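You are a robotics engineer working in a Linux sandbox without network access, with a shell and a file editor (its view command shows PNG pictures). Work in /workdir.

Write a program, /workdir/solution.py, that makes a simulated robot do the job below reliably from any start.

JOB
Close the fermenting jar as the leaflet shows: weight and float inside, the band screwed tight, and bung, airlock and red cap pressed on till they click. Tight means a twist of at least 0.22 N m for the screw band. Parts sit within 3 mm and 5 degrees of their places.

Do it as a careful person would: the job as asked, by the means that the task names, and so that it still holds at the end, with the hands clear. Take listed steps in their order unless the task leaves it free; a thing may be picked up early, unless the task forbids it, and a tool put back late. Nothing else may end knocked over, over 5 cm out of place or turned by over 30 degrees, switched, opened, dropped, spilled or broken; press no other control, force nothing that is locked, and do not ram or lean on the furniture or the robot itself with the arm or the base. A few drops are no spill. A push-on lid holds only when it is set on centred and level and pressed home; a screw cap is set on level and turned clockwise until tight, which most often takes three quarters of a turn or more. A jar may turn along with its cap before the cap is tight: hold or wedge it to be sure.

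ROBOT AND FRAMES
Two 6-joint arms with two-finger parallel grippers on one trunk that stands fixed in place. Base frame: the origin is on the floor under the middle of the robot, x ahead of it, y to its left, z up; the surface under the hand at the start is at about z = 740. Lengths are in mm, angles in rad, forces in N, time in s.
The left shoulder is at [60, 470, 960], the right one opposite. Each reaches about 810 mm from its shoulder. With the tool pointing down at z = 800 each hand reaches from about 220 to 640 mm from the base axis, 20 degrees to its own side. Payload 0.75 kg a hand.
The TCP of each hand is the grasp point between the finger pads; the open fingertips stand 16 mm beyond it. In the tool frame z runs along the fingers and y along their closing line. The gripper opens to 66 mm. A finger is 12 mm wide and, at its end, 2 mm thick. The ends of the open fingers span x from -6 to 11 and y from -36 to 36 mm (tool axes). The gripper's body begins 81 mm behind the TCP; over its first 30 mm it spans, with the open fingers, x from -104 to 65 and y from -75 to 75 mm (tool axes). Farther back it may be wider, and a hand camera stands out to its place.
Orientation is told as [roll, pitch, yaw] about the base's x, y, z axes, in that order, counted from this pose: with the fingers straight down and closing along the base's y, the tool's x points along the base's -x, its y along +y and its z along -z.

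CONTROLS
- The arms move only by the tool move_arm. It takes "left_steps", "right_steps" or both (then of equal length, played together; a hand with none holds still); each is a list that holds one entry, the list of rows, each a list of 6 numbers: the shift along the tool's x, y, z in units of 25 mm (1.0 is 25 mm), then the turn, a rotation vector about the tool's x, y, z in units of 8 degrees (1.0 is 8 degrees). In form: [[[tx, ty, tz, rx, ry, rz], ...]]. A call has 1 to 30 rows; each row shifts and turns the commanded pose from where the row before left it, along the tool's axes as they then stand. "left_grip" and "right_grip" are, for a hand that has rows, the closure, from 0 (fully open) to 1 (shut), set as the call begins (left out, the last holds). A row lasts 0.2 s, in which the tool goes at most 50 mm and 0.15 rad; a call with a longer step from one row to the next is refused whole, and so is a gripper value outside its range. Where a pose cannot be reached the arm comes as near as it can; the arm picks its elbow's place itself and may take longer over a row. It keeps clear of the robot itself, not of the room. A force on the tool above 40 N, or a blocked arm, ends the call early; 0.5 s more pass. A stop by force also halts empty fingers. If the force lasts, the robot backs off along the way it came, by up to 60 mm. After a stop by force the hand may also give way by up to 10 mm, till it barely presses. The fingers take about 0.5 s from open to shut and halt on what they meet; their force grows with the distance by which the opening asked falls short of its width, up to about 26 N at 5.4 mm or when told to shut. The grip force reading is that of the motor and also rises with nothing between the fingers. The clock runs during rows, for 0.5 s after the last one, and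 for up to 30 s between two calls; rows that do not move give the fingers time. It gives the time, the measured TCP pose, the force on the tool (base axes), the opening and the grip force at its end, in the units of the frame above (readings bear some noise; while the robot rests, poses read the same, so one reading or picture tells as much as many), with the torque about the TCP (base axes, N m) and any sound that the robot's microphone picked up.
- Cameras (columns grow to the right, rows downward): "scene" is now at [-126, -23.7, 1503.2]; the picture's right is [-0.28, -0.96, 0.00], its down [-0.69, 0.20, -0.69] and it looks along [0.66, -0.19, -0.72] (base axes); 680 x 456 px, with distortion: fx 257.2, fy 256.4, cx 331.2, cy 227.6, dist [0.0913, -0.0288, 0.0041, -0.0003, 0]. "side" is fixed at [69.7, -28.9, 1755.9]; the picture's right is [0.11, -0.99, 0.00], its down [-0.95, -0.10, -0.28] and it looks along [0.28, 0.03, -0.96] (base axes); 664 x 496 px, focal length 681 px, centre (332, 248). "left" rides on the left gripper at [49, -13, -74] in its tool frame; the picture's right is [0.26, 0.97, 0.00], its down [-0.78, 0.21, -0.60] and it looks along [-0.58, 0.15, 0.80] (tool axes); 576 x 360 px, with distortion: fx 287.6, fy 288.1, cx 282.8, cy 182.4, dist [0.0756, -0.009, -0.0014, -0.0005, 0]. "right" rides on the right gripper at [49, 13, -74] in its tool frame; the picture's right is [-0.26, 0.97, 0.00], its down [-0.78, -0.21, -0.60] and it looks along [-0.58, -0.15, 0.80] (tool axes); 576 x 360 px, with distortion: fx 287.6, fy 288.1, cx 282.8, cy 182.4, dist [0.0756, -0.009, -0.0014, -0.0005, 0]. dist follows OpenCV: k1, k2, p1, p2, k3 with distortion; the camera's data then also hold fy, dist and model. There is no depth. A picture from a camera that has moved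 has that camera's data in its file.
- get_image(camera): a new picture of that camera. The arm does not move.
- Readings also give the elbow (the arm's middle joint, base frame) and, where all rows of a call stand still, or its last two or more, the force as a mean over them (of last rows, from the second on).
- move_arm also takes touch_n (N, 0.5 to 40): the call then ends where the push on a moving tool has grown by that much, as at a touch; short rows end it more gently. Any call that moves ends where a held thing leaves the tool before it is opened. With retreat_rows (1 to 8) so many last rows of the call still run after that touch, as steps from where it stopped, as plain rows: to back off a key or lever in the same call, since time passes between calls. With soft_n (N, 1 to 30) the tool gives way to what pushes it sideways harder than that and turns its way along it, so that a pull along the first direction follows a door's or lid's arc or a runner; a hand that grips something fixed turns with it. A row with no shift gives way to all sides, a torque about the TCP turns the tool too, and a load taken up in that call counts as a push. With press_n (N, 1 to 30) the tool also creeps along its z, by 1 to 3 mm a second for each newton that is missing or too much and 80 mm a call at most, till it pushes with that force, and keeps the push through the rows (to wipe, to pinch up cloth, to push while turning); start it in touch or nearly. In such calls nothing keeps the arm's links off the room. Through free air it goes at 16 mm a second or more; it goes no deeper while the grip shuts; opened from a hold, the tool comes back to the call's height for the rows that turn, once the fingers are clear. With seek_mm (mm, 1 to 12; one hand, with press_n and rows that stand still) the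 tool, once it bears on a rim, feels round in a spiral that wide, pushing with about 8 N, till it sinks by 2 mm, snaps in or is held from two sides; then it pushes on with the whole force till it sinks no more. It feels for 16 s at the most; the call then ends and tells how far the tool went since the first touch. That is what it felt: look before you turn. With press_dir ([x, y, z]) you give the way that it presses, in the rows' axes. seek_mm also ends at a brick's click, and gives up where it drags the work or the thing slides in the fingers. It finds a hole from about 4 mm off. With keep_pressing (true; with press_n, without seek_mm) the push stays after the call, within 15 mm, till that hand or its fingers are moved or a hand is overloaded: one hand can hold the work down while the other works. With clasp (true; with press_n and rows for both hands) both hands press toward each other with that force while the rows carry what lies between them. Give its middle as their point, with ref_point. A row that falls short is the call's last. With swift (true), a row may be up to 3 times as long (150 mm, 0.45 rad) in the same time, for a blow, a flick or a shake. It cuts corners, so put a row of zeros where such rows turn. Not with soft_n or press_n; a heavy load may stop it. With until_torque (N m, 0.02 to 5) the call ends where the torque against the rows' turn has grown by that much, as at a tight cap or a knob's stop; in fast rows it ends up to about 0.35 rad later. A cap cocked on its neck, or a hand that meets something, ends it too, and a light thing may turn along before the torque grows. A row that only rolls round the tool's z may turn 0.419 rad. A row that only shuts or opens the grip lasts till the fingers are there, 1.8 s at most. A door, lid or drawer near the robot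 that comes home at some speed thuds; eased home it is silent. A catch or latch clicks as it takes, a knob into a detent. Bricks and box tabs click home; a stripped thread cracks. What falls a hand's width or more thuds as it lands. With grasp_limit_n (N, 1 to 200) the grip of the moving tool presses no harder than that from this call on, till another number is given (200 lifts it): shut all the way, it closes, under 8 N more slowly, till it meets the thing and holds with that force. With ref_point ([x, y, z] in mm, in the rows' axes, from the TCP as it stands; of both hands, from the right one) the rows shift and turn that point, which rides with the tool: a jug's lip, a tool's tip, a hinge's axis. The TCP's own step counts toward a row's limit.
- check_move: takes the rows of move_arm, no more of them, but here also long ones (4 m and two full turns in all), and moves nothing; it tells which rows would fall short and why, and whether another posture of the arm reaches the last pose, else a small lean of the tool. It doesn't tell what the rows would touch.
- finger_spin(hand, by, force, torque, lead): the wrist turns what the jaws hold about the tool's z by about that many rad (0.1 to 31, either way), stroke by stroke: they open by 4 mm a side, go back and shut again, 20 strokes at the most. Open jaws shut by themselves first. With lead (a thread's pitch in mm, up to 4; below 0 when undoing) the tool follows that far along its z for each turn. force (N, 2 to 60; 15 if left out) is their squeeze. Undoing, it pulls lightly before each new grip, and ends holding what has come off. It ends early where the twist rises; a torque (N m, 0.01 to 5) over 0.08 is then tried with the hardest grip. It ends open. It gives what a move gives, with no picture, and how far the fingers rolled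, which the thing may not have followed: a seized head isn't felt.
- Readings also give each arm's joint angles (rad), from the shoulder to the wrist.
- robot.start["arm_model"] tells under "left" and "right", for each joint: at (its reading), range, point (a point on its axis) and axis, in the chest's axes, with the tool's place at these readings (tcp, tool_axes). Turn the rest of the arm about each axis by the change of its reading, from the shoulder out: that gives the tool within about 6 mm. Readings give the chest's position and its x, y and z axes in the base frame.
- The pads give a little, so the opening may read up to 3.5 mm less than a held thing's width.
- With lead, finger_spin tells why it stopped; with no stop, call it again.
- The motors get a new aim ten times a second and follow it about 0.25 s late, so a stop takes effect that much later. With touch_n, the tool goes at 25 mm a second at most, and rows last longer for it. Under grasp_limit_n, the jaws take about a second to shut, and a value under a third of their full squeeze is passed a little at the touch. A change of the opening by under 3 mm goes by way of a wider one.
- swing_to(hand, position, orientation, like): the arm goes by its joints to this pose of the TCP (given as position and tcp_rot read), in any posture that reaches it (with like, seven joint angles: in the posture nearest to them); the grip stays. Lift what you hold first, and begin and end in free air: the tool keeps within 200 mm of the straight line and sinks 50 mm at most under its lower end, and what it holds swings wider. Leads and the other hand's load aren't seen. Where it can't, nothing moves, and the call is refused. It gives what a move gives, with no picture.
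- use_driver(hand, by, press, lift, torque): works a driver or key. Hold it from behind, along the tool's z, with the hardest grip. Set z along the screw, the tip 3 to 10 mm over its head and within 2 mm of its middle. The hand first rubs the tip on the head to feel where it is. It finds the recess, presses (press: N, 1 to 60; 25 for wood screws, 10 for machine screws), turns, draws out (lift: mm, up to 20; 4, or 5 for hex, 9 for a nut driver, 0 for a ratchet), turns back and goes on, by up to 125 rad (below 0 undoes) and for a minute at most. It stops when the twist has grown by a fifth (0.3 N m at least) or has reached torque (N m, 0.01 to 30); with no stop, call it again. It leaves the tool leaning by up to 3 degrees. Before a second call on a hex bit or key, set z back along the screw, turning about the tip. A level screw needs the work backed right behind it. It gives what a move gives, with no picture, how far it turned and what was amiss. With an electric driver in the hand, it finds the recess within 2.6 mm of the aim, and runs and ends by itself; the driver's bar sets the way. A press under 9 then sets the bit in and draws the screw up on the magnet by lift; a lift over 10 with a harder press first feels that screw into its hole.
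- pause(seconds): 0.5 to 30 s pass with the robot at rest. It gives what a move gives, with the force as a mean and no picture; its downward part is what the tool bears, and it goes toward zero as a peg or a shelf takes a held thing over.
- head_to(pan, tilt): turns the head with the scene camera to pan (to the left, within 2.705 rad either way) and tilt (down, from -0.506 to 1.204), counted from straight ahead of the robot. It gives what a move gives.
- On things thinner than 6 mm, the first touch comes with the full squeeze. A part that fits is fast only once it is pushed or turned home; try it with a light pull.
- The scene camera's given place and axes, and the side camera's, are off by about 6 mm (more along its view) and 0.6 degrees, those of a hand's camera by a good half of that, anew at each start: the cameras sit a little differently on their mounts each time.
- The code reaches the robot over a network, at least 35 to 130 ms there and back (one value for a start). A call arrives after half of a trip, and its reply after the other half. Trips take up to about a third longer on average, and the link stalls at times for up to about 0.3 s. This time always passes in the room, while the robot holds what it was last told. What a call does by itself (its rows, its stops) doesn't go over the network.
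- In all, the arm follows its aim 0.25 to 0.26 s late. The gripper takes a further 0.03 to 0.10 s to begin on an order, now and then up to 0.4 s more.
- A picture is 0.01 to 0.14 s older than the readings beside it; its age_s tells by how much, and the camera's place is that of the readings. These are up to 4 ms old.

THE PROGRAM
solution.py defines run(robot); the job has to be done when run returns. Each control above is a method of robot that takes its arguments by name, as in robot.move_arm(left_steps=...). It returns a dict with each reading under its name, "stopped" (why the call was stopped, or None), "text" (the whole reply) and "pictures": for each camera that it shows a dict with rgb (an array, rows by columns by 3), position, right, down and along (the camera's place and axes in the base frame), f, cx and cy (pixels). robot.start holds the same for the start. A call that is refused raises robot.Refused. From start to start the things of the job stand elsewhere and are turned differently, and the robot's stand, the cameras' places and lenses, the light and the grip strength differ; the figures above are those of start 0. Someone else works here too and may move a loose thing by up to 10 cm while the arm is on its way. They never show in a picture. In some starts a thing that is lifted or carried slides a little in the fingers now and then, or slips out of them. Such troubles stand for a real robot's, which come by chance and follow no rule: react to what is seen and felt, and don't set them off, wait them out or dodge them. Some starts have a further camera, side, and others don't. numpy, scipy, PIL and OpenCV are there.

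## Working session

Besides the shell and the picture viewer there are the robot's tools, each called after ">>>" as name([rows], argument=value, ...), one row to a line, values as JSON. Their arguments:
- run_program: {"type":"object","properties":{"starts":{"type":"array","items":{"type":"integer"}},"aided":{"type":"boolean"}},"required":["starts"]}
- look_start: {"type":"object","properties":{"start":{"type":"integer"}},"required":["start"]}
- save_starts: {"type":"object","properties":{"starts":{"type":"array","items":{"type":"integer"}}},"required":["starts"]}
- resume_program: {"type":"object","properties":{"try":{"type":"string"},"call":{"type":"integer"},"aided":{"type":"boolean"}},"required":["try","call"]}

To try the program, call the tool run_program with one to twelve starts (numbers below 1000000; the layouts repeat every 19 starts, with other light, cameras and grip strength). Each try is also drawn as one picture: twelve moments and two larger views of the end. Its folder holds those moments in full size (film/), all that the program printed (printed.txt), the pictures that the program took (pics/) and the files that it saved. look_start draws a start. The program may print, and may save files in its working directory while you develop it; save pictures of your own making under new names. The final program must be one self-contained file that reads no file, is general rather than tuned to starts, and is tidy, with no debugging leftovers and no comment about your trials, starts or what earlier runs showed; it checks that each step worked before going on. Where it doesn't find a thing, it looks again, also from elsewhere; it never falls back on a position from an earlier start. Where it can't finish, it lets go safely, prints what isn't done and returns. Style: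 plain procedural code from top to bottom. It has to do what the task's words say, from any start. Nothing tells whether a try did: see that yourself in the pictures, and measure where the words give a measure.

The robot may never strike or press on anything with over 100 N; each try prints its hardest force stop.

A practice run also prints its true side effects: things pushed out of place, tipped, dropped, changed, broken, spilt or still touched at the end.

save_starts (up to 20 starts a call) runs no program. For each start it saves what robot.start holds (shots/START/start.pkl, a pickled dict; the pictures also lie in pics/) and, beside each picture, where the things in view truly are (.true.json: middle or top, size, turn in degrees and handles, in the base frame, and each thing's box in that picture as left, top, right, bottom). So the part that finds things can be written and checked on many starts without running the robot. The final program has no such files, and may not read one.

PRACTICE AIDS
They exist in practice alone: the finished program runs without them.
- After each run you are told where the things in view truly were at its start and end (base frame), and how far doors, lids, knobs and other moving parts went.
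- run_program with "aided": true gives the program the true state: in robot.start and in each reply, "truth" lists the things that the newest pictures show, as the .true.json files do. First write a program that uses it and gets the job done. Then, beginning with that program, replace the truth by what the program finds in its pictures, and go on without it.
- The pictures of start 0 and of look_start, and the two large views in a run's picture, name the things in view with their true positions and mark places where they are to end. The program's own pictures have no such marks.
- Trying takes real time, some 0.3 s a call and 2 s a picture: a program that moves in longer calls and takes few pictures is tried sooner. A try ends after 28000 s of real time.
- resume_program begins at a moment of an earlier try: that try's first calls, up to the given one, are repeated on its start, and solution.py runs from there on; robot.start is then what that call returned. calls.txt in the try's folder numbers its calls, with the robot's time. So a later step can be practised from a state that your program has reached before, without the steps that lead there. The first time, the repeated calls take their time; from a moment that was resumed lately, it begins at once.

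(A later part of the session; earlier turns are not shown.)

```bash
cd /workdir; ls; ls runs | tail -5; cat mk.sh; wc -l src/*.py
```

```text
callno.py
cmdat.py
dev
lg.py
mk.sh
mont.py
pics
runs
rv.py
shots
solution.py
src
start0
tools_list.py
v
040_start108
040_start109
040_start110
040_start111
040_start5
#!/bin/bash
cd /workdir; cat src/*.py "$@" > solution.py; python3 -c "import ast;ast.parse(open('solution.py').read())"; grep -n "^ *while " solution.py; wc -l solution.py
   81 src/10_head.py
  195 src/20_arm.py
  136 src/30_see.py
  131 src/40_calib.py
  178 src/50_parts.py
   97 src/60_plan.py
  125 src/70_look.py
  241 src/80_work.py
   63 src/90_run.py
 1247 total
```

```bash
cd /workdir; cat src/10_head.py src/20_arm.py src/30_see.py
```

```text
"""Close the fermenting jar: weight, lid, screw band, bung, airlock, float and red cap.

Lengths are in mm and angles in rad. Both arms are first calibrated on the parts board. One hand
then fits each part while the camera of the other hand watches from the side.
"""
import cv2
import numpy as np
from scipy.optimize import least_squares
from scipy.spatial.transform import Rotation

TABLE_Z = 740.0
BOARD = np.array([250.0, 160.0, 18.0])
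UP = np.array([0.0, 0.0, 1.0])

SIDE = {"left": -1.0, "right": 1.0}
OTHER = {"left": "right", "right": "left"}
SHOULDER = {hand: np.array([60.0, -470.0 * side, 960.0]) for hand, side in SIDE.items()}
UPPER_ARM, FOREARM, WRIST, KINK = 305.9, 300.0, 199.8, 0.196
DOWN = np.diag([-1.0, 1.0, -1.0])
FLANGE = np.array([[0.0, 0.0, 1.0], [0.0, 1.0, 0.0], [-1.0, 0.0, 0.0]])
TIP = np.array([4.6, 0.0, 16.0])
ON_AXIS = np.array([0.0, 0.0, 16.0])
HEEL = np.array([8.5, 0.0, 16.0])
FULL_OPENING = 66.0
STIFFNESS = np.array([60.0, 265.0, 250.0, 90.0, 270.0, 10.0]) * 1000
# How far a motor's aim leads its joint while the joint falls (first row) or rises (second row).
LEAD = np.array([[0.0, -32.0, -14.0, 0.0, -7.0, 0.0], [0.0, -3.0, -1.0, 0.0, 3.0, 0.0]]) / 1000
LEAD_RANGE = np.array([3.0, 14.0, 10.0, 6.0, 8.0, 8.0]) / 1000

# The four corners of a fingertip and of the finger 40 mm back, y counted outward from its pad.
FINGER = np.array([[[9.54, 1.71, 16], [9.54, -0.05, 16], [-0.29, -0.05, 16], [-0.29, 1.71, 16]],
                   [[17.39, 19.52, -24], [17.39, 3.98, -24], [-14.77, 3.98, -24], [-14.77, 19.52, -24]]])

# Every part is round. Its profile runs through (radius, height), outward along the bottom first.
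PROFILE = {
    "jar": [(0, 4), (31, 4), (31, 99), (0, 99)],
    "weight": [(0, 0), (23.3, 0), (23.3, 8), (21.3, 10), (7, 10), (7, 24.5), (5.5, 26), (0, 26)],
    "lid": [(8.3, 0), (24.5, 0), (24.5, 6), (28.5, 6), (28.5, 9), (11.7, 9), (11.7, 18), (8.3, 18)],
    "band": [(29.5, 0), (31.8, 0), (31.8, 16.5), (30.3, 18), (23, 18), (23, 16), (29.5, 16)],
    "bung": [(4.5, 0), (8, 0), (8, 12), (12, 12), (12, 24), (4.5, 24)],
    "airlock": [(0, 0), (4, 0), (4, 12), (7, 12), (7, 22), (16, 26), (16, 76), (0, 76)],
    "float": [(0, 0), (12, 0), (12, 39), (10, 41), (0, 41)],
    "cap": [(0, 0), (19, 0), (19, 12), (0, 12)],
}
COLOUR = {"jar": "orange", "weight": "blue", "lid": "white", "band": "yellow", "bung": "black",
          "airlock": "pale blue", "float": "yellow", "cap": "red"}
# These are known by the border of their colour alone, amplified so many times.
GLASSY = {"jar": 60, "airlock": 160}
JAR_RADIUS, JAR_HEIGHT, STEM = 35.0, 135.0, 12.0
JAR_WEIGHT = 4.5

ORDER = ("weight", "lid", "band", "bung", "airlock", "float", "cap")
# What each part sits on, how high its foot then is over that one's foot, how much higher it
# first touches, and how far it may lie to the side and tilt when it is seated.
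SEAT = {"weight": ("jar", 99, 36, 2.0, 0.02), "lid": ("jar", 129, 6, 0.5, 0.01),
        "band": ("lid", -2, 11, 0.4, 0.01), "bung": ("lid", 6, 12, 0.4, 0.01),
        "airlock": ("bung", 12, 12, 0.4, 0.02), "float": ("airlock", 29, 47, 1.5, 0.03),
        "cap": ("airlock", 69, 7, 1.5, 0.03)}
THREAD_TRAVEL = 5.0
# Height of the fingertips over the part's foot, width when held, opening on the way in, squeeze.
GRASP = {"jar": (119, 56, 66, 200), "weight": (18, 13.5, 30, 200), "lid": (13, 22, 40, 200),
         "band": (7, 62, 66, 200), "bung": (16, 23, 40, 200), "airlock": (38, 31, 50, 9),
         "float": (33, 23, 40, 200), "cap": (5.5, 36.5, 54, 200)}
# The tool's leans, the best first. With the weight the fingers have to enter the jar's neck.
LEANS = (0.5, 0.6, 0.4, 0.7, 0.3, 0.8, 0.2, 0.9)
STEEP_LEANS = (0.25, 0.15, 0.35, 0.45)
# Points of the gripper's body and fingers, in tool axes.
HAND = np.array([(x, y, z) for x in (-104, -62, -20, 22, 65) for y in (-75, -38, 0, 38, 75) for z in (-81, -111)]
                + [(x, y, z) for z in (-30, -55) for x in (-20, 20) for y in (-50, 50)]
                + [(50, y, z) for y in (-35, 35) for z in (-150, -200)])

GRID_STEP = 4.0
GRID = np.dstack(np.meshgrid(np.arange(180, 700, GRID_STEP), np.arange(-540, 420, GRID_STEP), indexing="ij"))

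link = {}
arms = {}
board = {}
things = {}
done = []


# ---------------------------------------------------------------- geometry

def unit(vector):
    return vector / np.maximum(np.linalg.norm(vector, axis=-1, keepdims=True), 1e-9)


def turn(vector):
    return Rotation.from_rotvec(vector).as_matrix()


def about(axis, angle):
    """Rotation about the x (0), y (1) or z (2) axis."""
    i, j = (axis + 1) % 3, (axis + 2) % 3
    matrix = np.eye(3)
    matrix[i, i] = matrix[j, j] = np.cos(angle)
    matrix[j, i], matrix[i, j] = np.sin(angle), -np.sin(angle)
    return matrix


def apart(a, b):
    """Horizontal distance."""
    return np.linalg.norm(np.asarray(a)[..., :2] - np.asarray(b)[..., :2], axis=-1)


def at_height(point, z):
    return np.array([point[0], point[1], z])


def forward(hand, q):
    """Place and axes of the tool for six joint angles."""
    side = SIDE[hand]
    axes = about(2, side * q[0]) @ about(1, q[1])
    place = SHOULDER[hand] + axes @ about(1, KINK)[:, 2] * UPPER_ARM
    axes = axes @ about(1, q[2] - np.pi / 2)
    place = place + axes[:, 0] * FOREARM
    axes = axes @ about(0, side * q[3]) @ about(1, q[4]) @ about(0, side * q[5])
    return place + axes[:, 0] * WRIST, axes @ FLANGE


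def inverse(hand, point, lean, roll=0.0, ref=TIP):
    """Joint angles that put the tool's point ref there, the tool leaning away from the shoulder."""
    lever = about(1, -lean) @ DOWN @ about(2, roll) @ (ref + WRIST * UP)
    away = point - SHOULDER[hand]
    out = np.sqrt(max(away[0] ** 2 + away[1] ** 2 - lever[1] ** 2, 1.0))
    azimuth = np.arctan2(away[1], away[0]) - np.arctan2(lever[1], out)
    r, h = out - lever[0], away[2] - lever[2]
    cosine = (r * r + h * h - UPPER_ARM ** 2 - FOREARM ** 2) / (2 * UPPER_ARM * FOREARM)
    bend = np.arccos(np.clip(cosine, -1, 1))
    lift = np.arctan2(r, h) - np.arctan2(FOREARM * np.sin(bend), UPPER_ARM + FOREARM * np.cos(bend))
    return np.array([SIDE[hand] * azimuth, lift - KINK, bend + KINK, 0.0,
                     np.pi - lean - lift - bend, SIDE[hand] * roll])


def reaches(hand, point, lean, roll=0.0, ref=TIP, bend=0.5):
    """Whether the arm gets there with its elbow still bent that much."""
    q = inverse(hand, point, lean, roll, ref)
    return bend + KINK < q[2] < 2.9 and -1.0 < q[1] < 1.15 and -1.7 < q[4] < 2.1


# ---------------------------------------------------------------- moving the arms

def call(control, **arguments):
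    """Use a control of the robot, and keep its readings and the sounds that it heard."""
    reply = getattr(link["robot"], control)(**arguments)
    link["reply"] = reply
    link["heard"] += (reply.get("heard") or "").split()
    return reply


def reading(hand, name):
    return np.array(link["reply"][f"{hand}_{name}"], float)


def joints(hand):
    """The joint readings, refined by the finer reading of the tool's place."""
    q = np.delete(reading(hand, "joint angles"), 2)
    miss = reading(hand, "position") - forward(hand, q)[0]
    return q + np.linalg.pinv(levers(hand, q, np.zeros(3)), rcond=0.05) @ miss


def levers(hand, q, ref):
    """How far the tool's point ref moves for each rad of each joint."""
    poses = [forward(hand, q + step) for step in np.eye(7, 6, -1) * 1e-5]
    points = np.array([place + axes @ ref for place, axes in poses])
    return (points[1:] - points[0]).T / 1e-5


def pose(hand):
    return forward(hand, joints(hand) + arms[hand]["offset"])


def where(hand, ref=TIP):
    place, axes = pose(hand)
    return place + axes @ ref


def attitude(hand):
    """Lean and roll of the tool."""
    q = joints(hand) + arms[hand]["offset"]
    axes = about(2, -SIDE[hand] * q[0]) @ forward(hand, q)[1]
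    return np.arctan2(axes[0, 2], -axes[2, 2]), np.arctan2(axes[1, 0], axes[1, 1])


def swing(hand, q):
    """Go by the joints. This also tells exactly where the motors aim."""
    arm = arms[hand]
    aim = q + arm["lead"].mean(axis=0)
    place, axes = forward(hand, aim)
    call("swing_to", hand=hand, position=place.tolist(), like=np.insert(aim, 2, 0.0).tolist(),
         orientation=Rotation.from_matrix(axes @ DOWN).as_euler("xyz").tolist())
    arm["aim"] = aim


def play(hand, aims, opening=None, **options):
    """Send a series of joint aims as rows. Tells whether they ran through."""
    arm = arms[hand]
    rows = []
    for aim in aims:
        row = row_between(hand, arm["aim"], aim)
        count = 2 + int(max(np.linalg.norm(row[:3]) / 1.8, np.linalg.norm(row[3:])))
        series = np.linspace(arm["aim"], aim, count)
        rows += [row_between(hand, *pair) for pair in zip(series, series[1:])]
        arm["aim"] = aim
    if opening is not None:
        options[f"{hand}_grip"] = float(np.clip(1 - opening / FULL_OPENING, 0, 1))
    for first in range(0, len(rows), 30):
        if call("move_arm", **{f"{hand}_steps": [rows[first:first + 30]]}, **options)["stopped"]:
            swing(hand, joints(hand))
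            return False
    return True


def row_between(hand, first, second):
    (start, axes), (end, turned) = forward(hand, first), forward(hand, second)
    spin = Rotation.from_matrix(axes.T @ turned).as_rotvec()
    return np.r_[(end - start) @ axes / 25, np.degrees(spin) / 8].tolist()


def drive(hand, path, learn=True, push=0.0, **options):
    """Follow a joint path, each motor leading by its friction, and end with the motors at ease.
    All the while the tool pushes down with so many N, or bears a load if they are below 0."""
    lead = arms[hand]["lead"]
    steps = np.diff(np.vstack([joints(hand), path]), axis=0)
    leads = np.where(steps > 1e-5, lead[1], np.where(steps < -1e-5, lead[0], lead.mean(axis=0)))
    strain = -push * levers(hand, path[-1], ON_AXIS)[2] / STIFFNESS
    aims = list(path + leads + strain)
    ease = path[-1] + lead.mean(axis=0) + strain
    if not play(hand, aims + [aims[-1], ease], **options):
        raise RuntimeError(f"the {hand} arm was stopped on its way")
    if learn:
        moved = np.array([steps[-1] < -1e-5, steps[-1] > 1e-5])
        lead += moved * (path[-1] - joints(hand)) * [0, 0.8, 0.6, 0, 0.4, 0]
        np.clip(lead, LEAD - LEAD_RANGE, LEAD + LEAD_RANGE, out=lead)


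def move(hand, point, lean, roll=0.0, ref=TIP, step=25.0, **options):
    """Bring the tool's point ref there in a straight line."""
    if not reaches(hand, point, lean, roll, ref, bend=0.2):
        raise RuntimeError(f"the {hand} arm cannot reach {np.round(point)}")
    start, end = np.r_[where(hand, ref), attitude(hand)], np.r_[point, lean, roll]
    count = 2 + int(np.linalg.norm((end - start) / [step, step, step, 0.08, 0.12]))
    path = [inverse(hand, s[:3], s[3], s[4], ref) for s in np.linspace(start, end, count)[1:]]
    drive(hand, path - arms[hand]["offset"], **options)


def nudge(hand, shift, ref=TIP, **options):
    """A small shift by the waist, shoulder and wrist; the elbow, which sticks, stays as it is."""
    q = joints(hand)
    lever = levers(hand, q + arms[hand]["offset"], ref)[:, [0, 1, 4]]
    change = np.linalg.solve(lever, shift)
    q[[0, 3, 5]] = arms[hand]["aim"][[0, 3, 5]]
    q[[0, 1, 4]] += change * (np.abs(change) * np.linalg.norm(lever, axis=0) > [0.1, 0.5, 0.25])
    drive(hand, q[None], **options)


def settle(hand, point, ref=TIP, within=0.5):
    """Nudge the tool's point ref until it is there. Tells whether it got there."""
    for _ in range(8):
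        miss = point - where(hand, ref)
        if np.hypot(*miss[:2]) < within and abs(miss[2]) < 2 * within:
            return True
        nudge(hand, miss, ref)
    return False


def grip(hand, opening, force=200):
    """Set the opening of the fingers; gives the width at which they stand."""
    play(hand, [arms[hand]["aim"]] * 6, opening=opening, grasp_limit_n=force)
    return float(reading(hand, "grip_width"))


def park_place(hand):
    return np.array([330.0, -430.0 * SIDE[hand], 1040.0])


# ---------------------------------------------------------------- pictures

def as_view(picture):
    u, _, v = np.linalg.svd(np.array([picture["right"], picture["down"], picture["along"]]).T)
    image = cv2.GaussianBlur(np.asarray(picture["rgb"], np.float32), (0, 0), 0.7)
    return {"place": np.array(picture["position"], float), "axes": u @ v, "image": image,
            "focal": np.array([picture["f"], picture.get("fy", picture["f"])]),
            "centre": np.array([picture["cx"], picture["cy"]]),
            "dist": np.array(picture.get("dist", np.zeros(5))), "tints": {},
            "free": np.pad(np.ones(np.subtract(image.shape[:2], 8), np.float32), 4)}


def look(hand):
    """A picture of a hand's camera, with the camera's calibrated pose."""
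    view = as_view(link["robot"].get_image(camera=hand)["pictures"][hand])
    view["hand"] = hand
    view["arms"] = {each: (joints(each), float(reading(each, "grip_width"))) for each in SIDE}
    return locate_view(view)


def camera_pose(hand, q, offset, mount):
    place, axes = forward(hand, q + offset)
    return {"place": place + axes @ mount["place"], "axes": axes @ mount["axes"]}


def locate_view(view):
    """Set the camera's pose from the calibration, and blank out the fingers of both hands."""
    own = view["hand"]
    view.update(camera_pose(own, view["arms"][own][0], arms[own]["offset"], arms[own]["mount"]))
    view["free"][4:-4, 4:-4] = 1
    height, width = view["free"].shape
    for hand, (q, opening) in view["arms"].items():
        place, axes = forward(hand, q + arms[hand]["offset"])
        for side in (1, -1):
            corners = place + finger_corners(opening, side, 1.55) @ axes.T
            if ((corners - view["place"]) @ view["axes"][:, 2]).min() > 10:
                pixels = project(view, corners)
                if hand == own:
                    pixels = np.vstack([pixels, [width * (side > 0), height]])
                hull = cv2.convexHull(np.round(pixels).astype(np.int32))
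                cv2.fillConvexPoly(view["free"], hull, 0)
                cv2.polylines(view["free"], [hull], True, 0, 6)
    return view


def finger_corners(opening, side, length):
    """The corners of a fingertip and of a cut through the finger farther back, in tool axes."""
    corners = np.vstack([FINGER[0], FINGER[0] + length * (FINGER[1] - FINGER[0])])
    return (corners + [0, opening / 2, 0]) * [1, side, 1]


def project(view, points):
    return lens(view, (points - view["place"]) @ view["axes"])


def lens(view, seen):
    k1, k2, p1, p2, k3 = view["dist"]
    depth = np.maximum(seen[..., 2], 1e-3)
    x, y = np.clip(seen[..., 0] / depth, -1.5, 1.5), np.clip(seen[..., 1] / depth, -1.1, 1.1)
    square = x * x + y * y
    gain = 1 + square * (k1 + square * (k2 + square * k3))
    bent = [x * gain + 2 * p1 * x * y + p2 * (square + 2 * x * x),
            y * gain + 2 * p2 * x * y + p1 * (square + 2 * y * y)]
    return np.stack(bent, axis=-1) * view["focal"] + view["centre"]


def sample(image, pixels, border=cv2.BORDER_CONSTANT):
    if not len(pixels):
        return np.zeros(pixels.shape[:-1] + image.shape[2:])
    grid = pixels.reshape(len(pixels), -1, 2).astype(np.float32)
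    values = cv2.remap(image, grid, None, cv2.INTER_LINEAR, borderMode=border)
    return values.reshape(pixels.shape[:-1] + image.shape[2:])


def tint(view, colour):
    """How much each pixel has of a colour, whatever the exposure and the colour cast."""
    if not view["tints"]:
        pixels = view["image"][::4, ::4].reshape(-1, 3) + 8
        pale = pixels[pixels[:, 2] >= np.percentile(pixels[:, 2], 70)]
        r, g, b = np.moveaxis((view["image"] + 8) / np.median(pale, axis=0), -1, 0)
        red, yellow, blue = (r - g) / (r + g), (g - b) / (g + b), (b - r) / (b + r + 0.25)
        view["tints"].update({
            "red": np.clip(3 * (red - yellow) - 0.4, 0, 1), "yellow": np.clip(2 * yellow - 3 * np.abs(red), 0, 1),
            "orange": np.clip(np.minimum(-3 * blue, 5 * yellow), 0, 2), "wood": np.clip(2 * (r - b), 0, 1.5),
            "blue": np.clip(3 * blue, 0, 1), "pale blue": np.clip(6 * blue, -2, 1.2),
            "white": np.clip(np.minimum(r, b), 0, 1.5), "black": np.clip(1.5 - 2 * np.maximum(r, b), 0, 1)})
    return view["tints"][colour]


def grain(image, blur, floor):
    """The direction of the edges as a doubled angle, of length 1 where an edge is clear."""
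    smooth = np.atleast_3d(cv2.GaussianBlur(image, (0, 0), blur))
    dy, dx = np.gradient(smooth, axis=(0, 1))
    power = (dx * dx + dy * dy).sum(axis=-1, keepdims=True) + floor ** 2
    return np.dstack([(dx * dx - dy * dy).sum(axis=-1), 2 * (dx * dy).sum(axis=-1)]) / power


def doubled(normals):
    return np.stack([normals[:, 0] ** 2 - normals[:, 1] ** 2, 2 * normals[:, 0] * normals[:, 1]], -1)


def trace(view, points, tangents, outward):
    """Pixels of points on an outline, and the outline's outward normals in the picture."""
    pixels = project(view, points)
    along = unit(project(view, points + 0.1 * tangents) - pixels)
    normals = along[:, ::-1] * [1, -1]
    sense = ((project(view, points + 0.1 * outward) - pixels) * normals).sum(axis=1)
    return pixels, normals * np.where(sense < 0, -1, 1)[:, None]


def edges(image, pixels, normals, reach):
    """The edge near each pixel along its normal, with a weight. A grey image must fall outward."""
    steps = np.arange(-reach - 1, reach + 1.01, 0.5)
    lines = pixels[:, None] + steps[:, None] * normals[:, None]
    along = (normals[:, ::-1] * [1, -1])[:, None]
    values = sum(sample(image, lines + k * along, cv2.BORDER_REPLICATE) for k in (-1.5, 0, 1.5)) / 3
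    fall = values[:, :-2] - values[:, 2:]
    fall = np.maximum(fall, 0) if image.ndim == 2 else np.linalg.norm(fall, axis=-1)
    before, here, after = fall[:, :-2], fall[:, 1:-1], fall[:, 2:]
    merit = (here >= before) * (here > after) * np.sqrt(here) * np.exp(-(steps[2:-2] / reach) ** 2)
    best = np.arange(len(pixels)), merit.argmax(axis=1)
    curve = np.minimum(before[best] - 2 * here[best] + after[best], -1e-6)
    shift = steps[2:-2][best[1]] + 0.25 * np.clip((before[best] - after[best]) / curve, -1, 1)
    return pixels + shift[:, None] * normals, (merit[best] > 0) * np.clip((here[best] - 2.5) / 12, 0, 1)


def from_above(views, maps, z):
    """The mean of the views' maps over a level grid at height z, as far as it is seen."""
    total, count = 0.0, 0.1 * len(views)
    for view, values in zip(views, maps):
        pixels = project(view, np.dstack([GRID, np.broadcast_to(z, GRID.shape[:2])]))
        seen = sample(view["free"], pixels)
        total, count = total + seen * sample(values, pixels), count + seen
    return (total / count).astype(np.float32)
```

```bash
cd /workdir; cat src/40_calib.py src/50_parts.py src/60_plan.py
```

```text
# ---------------------------------------------------------------- calibration on the board

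def find_board():
    """Find the wooden board roughly with the head's camera, turning the head if need be."""
    span = np.arange(-45, 46) * GRID_STEP
    cells = np.dstack(np.meshgrid(span, span, indexing="ij"))
    for pan in (0.0, -0.4, 0.4):
        call("head_to", pan=pan, tilt=0.9)
        view = as_view(link["robot"].get_image(camera="scene")["pictures"]["scene"])
        wood = from_above([view], [np.minimum(tint(view, "wood"), 0.9)], TABLE_Z + BOARD[2])
        guesses = []
        for yaw in np.arange(0, np.pi, 0.04):
            beyond = (np.abs(cells @ about(2, yaw)[:2, :2]) - BOARD[:2] / 2).max(axis=-1)
            score = cv2.filter2D(wood, -1, contrast_kernel(beyond, 24))
            guesses.append((score.max(), *GRID.reshape(-1, 2)[score.argmax()], yaw))
        if max(guesses)[0] > 0.2:
            board["pose"] = np.array(max(guesses)[1:])
            return
    raise RuntimeError("the parts board was not found")


def contrast_kernel(beyond, rim):
    """Weights that compare the inside of a shape with a rim around it."""
    inside, around = beyond < 0, (beyond > 0) & (beyond < rim)
    return (inside / inside.sum() - around / around.sum()).astype(np.float32)


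def beyond_board(points):
    """Distance outside the board's edge, below 0 on the board."""
    local = (np.asarray(points)[..., :2] - board["pose"][:2]) @ about(2, board["pose"][2])[:2, :2]
    over = np.abs(local) - BOARD[:2] / 2
    return np.linalg.norm(np.maximum(over, 0), axis=-1) + np.minimum(over.max(axis=-1), 0)


def ground(points):
    return TABLE_Z + BOARD[2] * (beyond_board(points) < 0)


def on_board(view, board_pose):
    """The view with its camera's pose counted from the board."""
    axes = about(2, board_pose[2])
    return dict(view, place=(view["place"] - at_height(board_pose, TABLE_Z)) @ axes, axes=axes.T @ view["axes"])


def board_outline(view):
    """Where the wood meets the background: lower edges on the near sides, upper ones on the far."""
    lines = []
    for k in range(4):
        outward, along = about(2, k * np.pi / 2).T[:2]
        middle = outward * BOARD / 2
        middle[2] = 0.0 if (view["place"] - middle) @ outward > 0 else BOARD[2]
        lines += [(middle + t * along * BOARD, along, outward) for t in np.linspace(-0.47, 0.47, 25)]
    return np.moveaxis(lines, 1, 0)


def finger_outline(opening):
    lines = []
    for side in (1, -1):
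        corners = finger_corners(opening, side, 1.0)
        for a, b, last in ((0, 4, 0.8), (2, 6, 0.8), (1, 2, 0.8)):
            along, outward = corners[b] - corners[a], corners[[a, b]].mean(axis=0) - corners.mean(axis=0)
            lines += [(corners[a] + t * along, unit(along), unit(outward)) for t in np.linspace(0.15, last, 30)]
    return np.moveaxis(lines, 1, 0)


def swivel(view, wood):
    """The view turned so that the board's outline falls on the edges of the wood."""
    outline = board_outline(view)
    normals = trace(view, *outline)[1]
    slope = np.dstack(np.gradient(cv2.GaussianBlur(wood, (0, 0), 4))[::-1])
    slope *= view["free"][..., None] / (np.linalg.norm(slope, axis=-1, keepdims=True) + 3)
    span = np.arange(-0.2, 0.201, 0.0125)
    turns = turn(np.stack(np.meshgrid(span, span, np.arange(-0.12, 0.13, 0.04)), -1).reshape(-1, 3))
    pixels = lens(view, (outline[0] - view["place"]) @ view["axes"] @ turns)
    return dict(view, axes=view["axes"] @ turns[(sample(slope, pixels) * normals).sum(axis=(1, 2)).argmin()])


def calibrate(views):
    """Fit joint offsets, camera mounts and the board's pose to the edges of board and fingers."""
    spread = np.r_[30, 30, 0.1, np.tile(np.repeat([0.04, 0.04, 4.0, 0.007], 3), 2)]
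    woods = [90 * tint(view, "wood") for view in views]
    steady = {}
    for hand in SIDE:
        own = [view for view in views if view["hand"] == hand]
        dark = -np.mean([view["image"].max(axis=-1) for view in own], axis=0)
        steady[hand] = own[0], dark, finger_outline(np.mean([view["arms"][hand][1] for view in own]))

    def model(x):
        change = x * spread
        fitted = {hand: {"offset": arms[hand]["offset"] + part[:6],
                         "mount": {"place": arms[hand]["mount"]["place"] + part[6:9],
                                   "axes": turn(part[9:]) @ arms[hand]["mount"]["axes"]}}
                  for hand, part in zip(SIDE, change[3:].reshape(2, 12))}
        return board["pose"] + change[:3], fitted

    def cameras(x):
        board_pose, fitted = model(x)
        poses = [camera_pose(v["hand"], v["arms"][v["hand"]][0], **fitted[v["hand"]]) for v in views]
        return ([on_board(dict(view, **each), board_pose) for view, each in zip(views, poses)]
                + [dict(steady[hand][0], **fitted[hand]["mount"]) for hand in SIDE])

    def misses(x, matches):
        return [((project(view, points) - found) * normals).sum(axis=1)
                for view, (points, found, normals) in zip(cameras(x), matches)]

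    x = np.zeros(len(spread))
    for number, reach in enumerate((20, 12, 8, 5, 3, 3)):
        matches, weights = [], []
        for k, view in enumerate(cameras(x)):
            if k < len(views):
                view = swivel(view, woods[k]) if number == 0 else view
                image, outline = woods[k], board_outline(view)
            else:
                image, outline = steady[view["hand"]][1:]
            pixels, normals = trace(view, *outline)
            found, weight = edges(image, pixels, normals, reach)
            matches.append((outline[0], found, normals))
            weights.append(weight * (sample(view["free"], found) if k < len(views) else 1))
        weight = trust = np.concatenate(weights)
        for _ in range(3):
            x = least_squares(lambda x: np.r_[np.concatenate(misses(x, matches)) * trust / 2, x], x, max_nfev=2).x
            miss = np.concatenate(misses(x, matches))
            trust = weight / np.hypot(1, 5 * miss / reach)
    if np.mean((np.abs(miss) < 1.5) * weight) < 0.3:
        return False
    board["pose"], fitted = model(x)
    for hand in SIDE:
        arms[hand].update(fitted[hand])
    return True



# ---------------------------------------------------------------- finding and measuring the parts

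def body(name, foot, axis=UP, slack=(5.0, 1.5, 0.005)):
    """A part's supposed pose. The slack tells how far it may be off sideways, upward and in tilt."""
    return {"name": name, "foot": np.array(foot, float), "axis": np.array(axis, float), "slack": slack}


def size(name):
    """Radius and height."""
    return np.max(PROFILE[name], axis=0)


def hides(part, points, eye):
    """Which points the part hides from the eye."""
    rays = points[:, None] + unit(eye - points)[:, None] * np.arange(1.5, 90, 1.2)[:, None] - part["foot"]
    z = rays @ part["axis"]
    r = np.sqrt(np.maximum((rays * rays).sum(axis=-1) - z * z, 0)) + 0.1
    profile = PROFILE[part["name"]]
    inside = np.zeros(r.shape, bool)
    for (r0, z0), (r1, z1) in zip(profile, profile[1:] + profile[:1]):
        if z0 != z1:
            inside ^= ((z0 > z) != (z1 > z)) & (r < r0 + (z - z0) * (r1 - r0) / (z1 - z0))
    return inside.any(axis=1)


def outline(part, eye, others=()):
    """Points, tangents and outward directions along the edges of the part that the eye sees."""
    height = (eye - part["foot"]) @ part["axis"]
    toward = eye - part["foot"] - height * part["axis"]
    distance = np.linalg.norm(toward)
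    frame = np.array([unit(toward), np.cross(part["axis"], unit(toward)), part["axis"]])
    corners = np.array(PROFILE[part["name"]], float)
    sides = np.roll(corners, -1, axis=0) - corners
    normals = unit(sides[:, ::-1] * [1, -1])
    lines = []
    for k, (r, z) in enumerate(corners):
        for angle in np.linspace(0, 2 * np.pi, int(2.5 * r), endpoint=False):
            facing = normals[[k - 1, k]] @ [distance * np.cos(angle) - r, height - z] > 0
            if facing.sum() == 1 or (facing.all() and part["name"] not in GLASSY and normals[k - 1] @ normals[k] < 0.5):
                lines.append((angle, (r, 0, z), (0, 1, 0), np.insert(normals[k - 1] + normals[k], 1, 0)))
        if sides[k, 1] > 4 and sides[k, 0] == 0 and r < 0.9 * distance:
            lines += [(sense * np.arccos(r / distance), (r, 0, level), UP, (1, 0, 0))
                      for sense in (1, -1) for level in np.arange(z + 1.5, z + sides[k, 1] - 1, 2.0)]
    turns = turn(np.outer([line[0] for line in lines], UP))
    points, tangents, outward = np.einsum("nij,nkj->kni", turns, np.array([line[1:] for line in lines])) @ frame
    points = points + part["foot"]
    solids = [part] + [other for other in others if other["name"] not in (part["name"], "airlock")]
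    seen = ~np.any([hides(solid, points, eye) for solid in solids], axis=0) & (points[:, 2] > ground(points) - 5)
    return points[seen], tangents[seen], outward[seen]


def drawn(view, part, others=()):
    """The part's outline as far as the picture shows it: points, pixels and normals."""
    points, tangents, outward = outline(part, view["place"], others)
    pixels, normals = trace(view, points, tangents, outward)
    seen = sample(view["free"], pixels) > 0.9
    return points[seen], pixels[seen], normals[seen]


def plate(view, name):
    """The image in which a part's edges are sought."""
    return GLASSY[name] * tint(view, COLOUR[name]) if name in GLASSY else view["image"]


def likeness(view, part, reach, others=()):
    """How well the part's outline fits the picture when it is shifted by up to reach pixels."""
    points, tangents, outward = outline(part, view["place"], others)
    pixels, normals = trace(view, points, tangents, outward)
    image = plate(view, part["name"])
    if image.ndim == 2:
        slope = -np.dstack(np.gradient(cv2.GaussianBlur(image, (0, 0), 1.2))[::-1])
        field = slope / np.hypot(np.linalg.norm(slope, axis=-1, keepdims=True), 2.0)
    else:
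        field, normals = grain(image, 1.0, 3.0), doubled(normals)
    field = np.pad(field * view["free"][..., None], ((2 * reach + 1,) * 2, (2 * reach + 1,) * 2, (0, 0)))
    total = np.zeros((2 * reach + 1, 2 * reach + 1), np.float32)
    corners = np.clip(np.round(pixels).astype(int) + reach + 1, 0, np.array(field.shape[1::-1]) - len(total))
    for (x, y), normal in zip(corners, normals):
        total += field[y:y + len(total), x:x + len(total)] @ normal
    return total / (len(points) + 10)


def search(views, parts, span, rise=0.0, others=()):
    """The parts shifted together to where they fit the views best, within span sideways and rise upward."""
    across, upward = np.arange(-span, span + 0.1, 0.5), np.arange(-rise, rise + 0.1, 0.5)
    shifts = np.stack(np.meshgrid(across, across, upward), axis=-1)
    score = -0.1 * (np.linalg.norm(shifts, axis=-1) / span) ** 2
    for view in views:
        for part in parts:
            if len(drawn(view, part, [*parts, *others])[0]) > 15:
                middle = part["foot"] + size(part["name"])[1] / 2 * part["axis"]
                moves = project(view, middle + shifts) - project(view, middle)
                reach = int(min(np.abs(moves).max(), 100)) + 2
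                fits = likeness(view, part, reach, [*parts, *others])
                score = score + sample(fits + cv2.dilate(fits, None), moves + reach)
    return [dict(part, foot=part["foot"] + shifts.reshape(-1, 3)[score.argmax()]) for part in parts]


def fit(views, parts, joined=0):
    """Fit parts to the edges in the views; so many first parts may also shift as one. The first
    camera counts as exact, the others may be a little off. Each part gets its share of matched edges."""
    parts, views = [dict(part) for part in parts], [dict(view) for view in views]
    slacks = np.array([part["slack"] for part in parts])[:, [0, 0, 1, 2, 2]]
    spread = np.r_[slacks.ravel(), np.zeros(3), np.ones(3 * len(views) - 3)]
    together = np.zeros((len(spread), 3))
    together[:5 * joined] = np.tile(np.eye(5, 3) * [5, 5, 1.5], (joined, 1))
    basis = np.c_[np.diag(spread), together]
    total = np.zeros(basis.shape[1])
    for reach in (4, 3, 2.5, 2):
        rows, misses, weights, owners = [np.zeros((0, len(spread)))], [], [], []
        for i, view in enumerate(views):
            for j, part in enumerate(parts):
                points, pixels, normals = drawn(view, part, parts)
                if len(points) < 8:
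                    continue
                found, weight = edges(plate(view, part["name"]), pixels, normals, reach)
                slope = np.array([((project(view, points + 0.1 * step) - pixels) * normals).sum(axis=1) * 10
                                  for step in np.eye(3)]).T
                row = np.zeros((len(points), len(spread)))
                row[:, 5 * j:5 * j + 5] = np.c_[slope, np.cross(points - part["foot"], slope)[:, :2]]
                row[:, 5 * len(parts) + 3 * i:][:, :3] = -slope
                rows.append(row)
                misses += list(((found - pixels) * normals).sum(axis=1))
                weights += list(weight)
                owners += [j] * len(points)
        rows, misses, weights, owners = np.vstack(rows) @ basis, np.array(misses), np.array(weights), np.array(owners)
        left = 0.3 * misses
        for _ in range(6):
            trust = weights / (1 + (4 * left / reach) ** 2) / 2
            step = np.linalg.solve((rows.T * trust) @ rows + np.eye(len(total)), (rows.T * trust) @ misses - total)
            left = misses - rows @ step
        total += step
        part_changes, view_changes = np.split(basis @ step, [5 * len(parts)])
        matched = np.minimum(2 * weights, 1) * (np.abs(left) < 1)
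        for j, (part, change) in enumerate(zip(parts, part_changes.reshape(-1, 5))):
            part.update(foot=part["foot"] + change[:3], axis=turn([*change[3:], 0]) @ part["axis"],
                        match=matched[owners == j].sum() / ((owners == j).sum() + 10))
        for view, change in zip(views, view_changes.reshape(-1, 3)):
            view["place"] = view["place"] + change
    return parts


def candidates(views, name, count=5):
    """The places where the views agree that something of the part's colour and shape stands."""
    radius = size(name)[0]
    levels = [z for r, z in PROFILE[name] if r > radius - 3]
    low, high = min(levels), max(levels)
    feet = np.dstack([GRID, ground(GRID)]).astype(np.float32)
    total, sightings = 0.0, 1.0
    for view in views:
        away = unit((feet - view["place"]) * [1, 1, 0])
        across = np.cross(UP, away)
        rims = [(-away, low, -1), (away, high, 1), (across, (low + high) / 2, 0), (-across, (low + high) / 2, 0)]
        colour, contrasts, seen = np.maximum(tint(view, COLOUR[name]), -0.2), [], 1.0
        for outward, z, rise in rims:
            inner, outer = (project(view, feet + (radius + gap) * outward + (z + gap * rise) * UP) for gap in (-3, 5))
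            contrasts.append(sample(colour, inner) - sample(colour, outer))
            seen = seen * sample(view["free"], inner) * sample(view["free"], outer)
        total, sightings = total + seen * np.sort(contrasts, axis=0)[:3].mean(axis=0), sightings + seen
    score, found = total / sightings, []
    for _ in range(count):
        found.append(dict(body(name, feet.reshape(-1, 3)[score.argmax()]), colour=score.max()))
        score[apart(GRID, found[-1]["foot"]) < 25] = -9
    return found


def find(views, name):
    """The part where the views show it standing, or None."""
    found = []
    for guess in candidates(views, name):
        in_hole = name in ("bung", "airlock") and guess["foot"][2] > TABLE_Z
        for depth in (0, STEM)[:1 + in_hole] if guess["colour"] > 0.12 else ():
            found += fit(views, search(views, [dict(guess, foot=guess["foot"] - depth * UP)], 12))
    least = 0.3 if name == "airlock" else 0.55
    found = [part for part in found if part["match"] > least + max(0.28 - part["colour"], 0)]
    return max(found, key=lambda part: part["match"] + part["colour"], default=None)


# ---------------------------------------------------------------- choosing hands and the jar's place

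def level(name):
    """Height of a seated part's foot over the jar's foot."""
    if name == "jar":
        return 0.0
    return level(SEAT[name][0]) + SEAT[name][1] - THREAD_TRAVEL * (name == "band" and "screwed" in done)


def fitted():
    return [name for name in ORDER if name in done]


def loose():
    return [name for name in ORDER if name not in done]


def stack():
    """The jar and the parts on it, as they ought to stand."""
    foot = at_height(things["jar"]["foot"], TABLE_Z)
    return ([body("jar", foot, slack=(0.5, 0.5, 0.003))]
            + [body(name, foot + level(name) * UP, slack=(SEAT[name][3], 0.7, SEAT[name][4])) for name in fitted()])


def stack_top(names):
    return TABLE_Z + max([JAR_HEIGHT] + [level(name) + size(name)[1] for name in names])


def spare_reach(hand, places, z, lean):
    """How far the arm is from being too straight or too folded with its fingertips there."""
    length = WRIST + TIP[2]
    wrist = np.hypot(apart(places, SHOULDER[hand]) - length * np.sin(lean), z + length * np.cos(lean) - SHOULDER[hand][2])
    return np.minimum(590 - wrist, wrist - 175)


def room(hand, tip, lean, places, radius, top):
    """The gap between the hand and upright cylinders standing at those places."""
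    place, axes = forward(hand, inverse(hand, tip, lean))
    points = place + HAND @ axes.T
    return np.maximum(apart(np.asarray(places)[..., None, :], points) - radius, points[:, 2] - top).min(axis=-1)


def room_among(hand, tip, lean, name):
    gaps = [room(hand, tip, lean, things[other]["foot"], size(other)[0], things[other]["foot"][2] + size(other)[1])
            for other in loose() if other != name]
    return min(gaps, default=99.0)


def ways(name, places):
    """How easily each hand and lean brings the part to a jar at each of those places."""
    tip = things[name]["foot"] + GRASP[name][0] * UP
    top = stack_top(ORDER[:ORDER.index(name)])
    ease = {}
    for hand in SIDE:
        for rank, lean in enumerate(STEEP_LEANS if name == "weight" else LEANS):
            at_part = min(spare_reach(hand, tip, tip[2] + 50, lean), room_among(hand, tip, lean, name) + 15, 35)
            at_jar = np.minimum(spare_reach(hand, places, top + GRASP[name][0] + 20, lean),
                                room(hand, tip, lean, places, JAR_RADIUS, top) + 10)
            ease[hand, lean] = np.minimum(at_part, at_jar) - 1.5 * rank
    return ease


def screwing_ease(hand, places):
    return np.minimum(spare_reach(hand, places, TABLE_Z + JAR_HEIGHT + 25, 0.0), 40)


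def hurdle(places, gap):
    """Height of what stands within that gap of a jar at those places."""
    heights = [(things[name]["foot"][2] - TABLE_Z + size(name)[1])
               * (apart(places, things[name]["foot"]) < JAR_RADIUS + size(name)[0] + gap + 10) for name in loose()]
    return np.max([BOARD[2] * (beyond_board(places) < JAR_RADIUS + gap), *heights], axis=0)


def best_place():
    """Where the jar should stand for the remaining steps, and the hand and lean that take it there."""
    jar = things["jar"]["foot"]
    corners = np.array([jar[:2] + [0, 60], board["pose"][:2] + [-60, 0], board["pose"][:2] + [60, 300]])
    places = GRID[::2, ::2].reshape(-1, 2)
    places = places[((places > corners.min(axis=0)) & (places < corners.max(axis=0))).all(axis=1)]
    places = np.vstack([jar[:2], places[(hurdle(places, 14) == 0) & (apart(places, jar) > 25)]])
    lifts = hurdle(np.linspace(jar[:2], places, 20), 8).max(axis=0)
    eases = [np.max(list(ways(name, places).values()), axis=0) for name in loose()]
    if "tight" not in done:
        eases.append(np.maximum(*[screwing_ease(hand, places) for hand in SIDE]))
    merit = np.min(eases, axis=0) + 0.3 * np.mean(eases, axis=0) - 0.04 * apart(places, jar) - 0.08 * lifts
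    z = TABLE_Z + GRASP["jar"][0]
    choices = [(merit[0] + 8, jar, None, None)]
    for k in np.argsort(-merit[1:])[:100] + 1:
        for hand in SIDE:
            for lean in (0.5, 0.65, 0.8):
                ease = min(min(spare_reach(hand, end, z + lifts[k] + 30, lean),
                               room_among(hand, at_height(end, z), lean, "jar") + 15) for end in (jar, places[k]))
                cost = 2 * max(20 - ease, 0) + lean + apart(jar, SHOULDER[hand]) / 1000
                choices.append((merit[k] - cost, at_height(places[k], jar[2]), hand, lean))
    return max(choices, key=lambda choice: choice[0])[1:]
```

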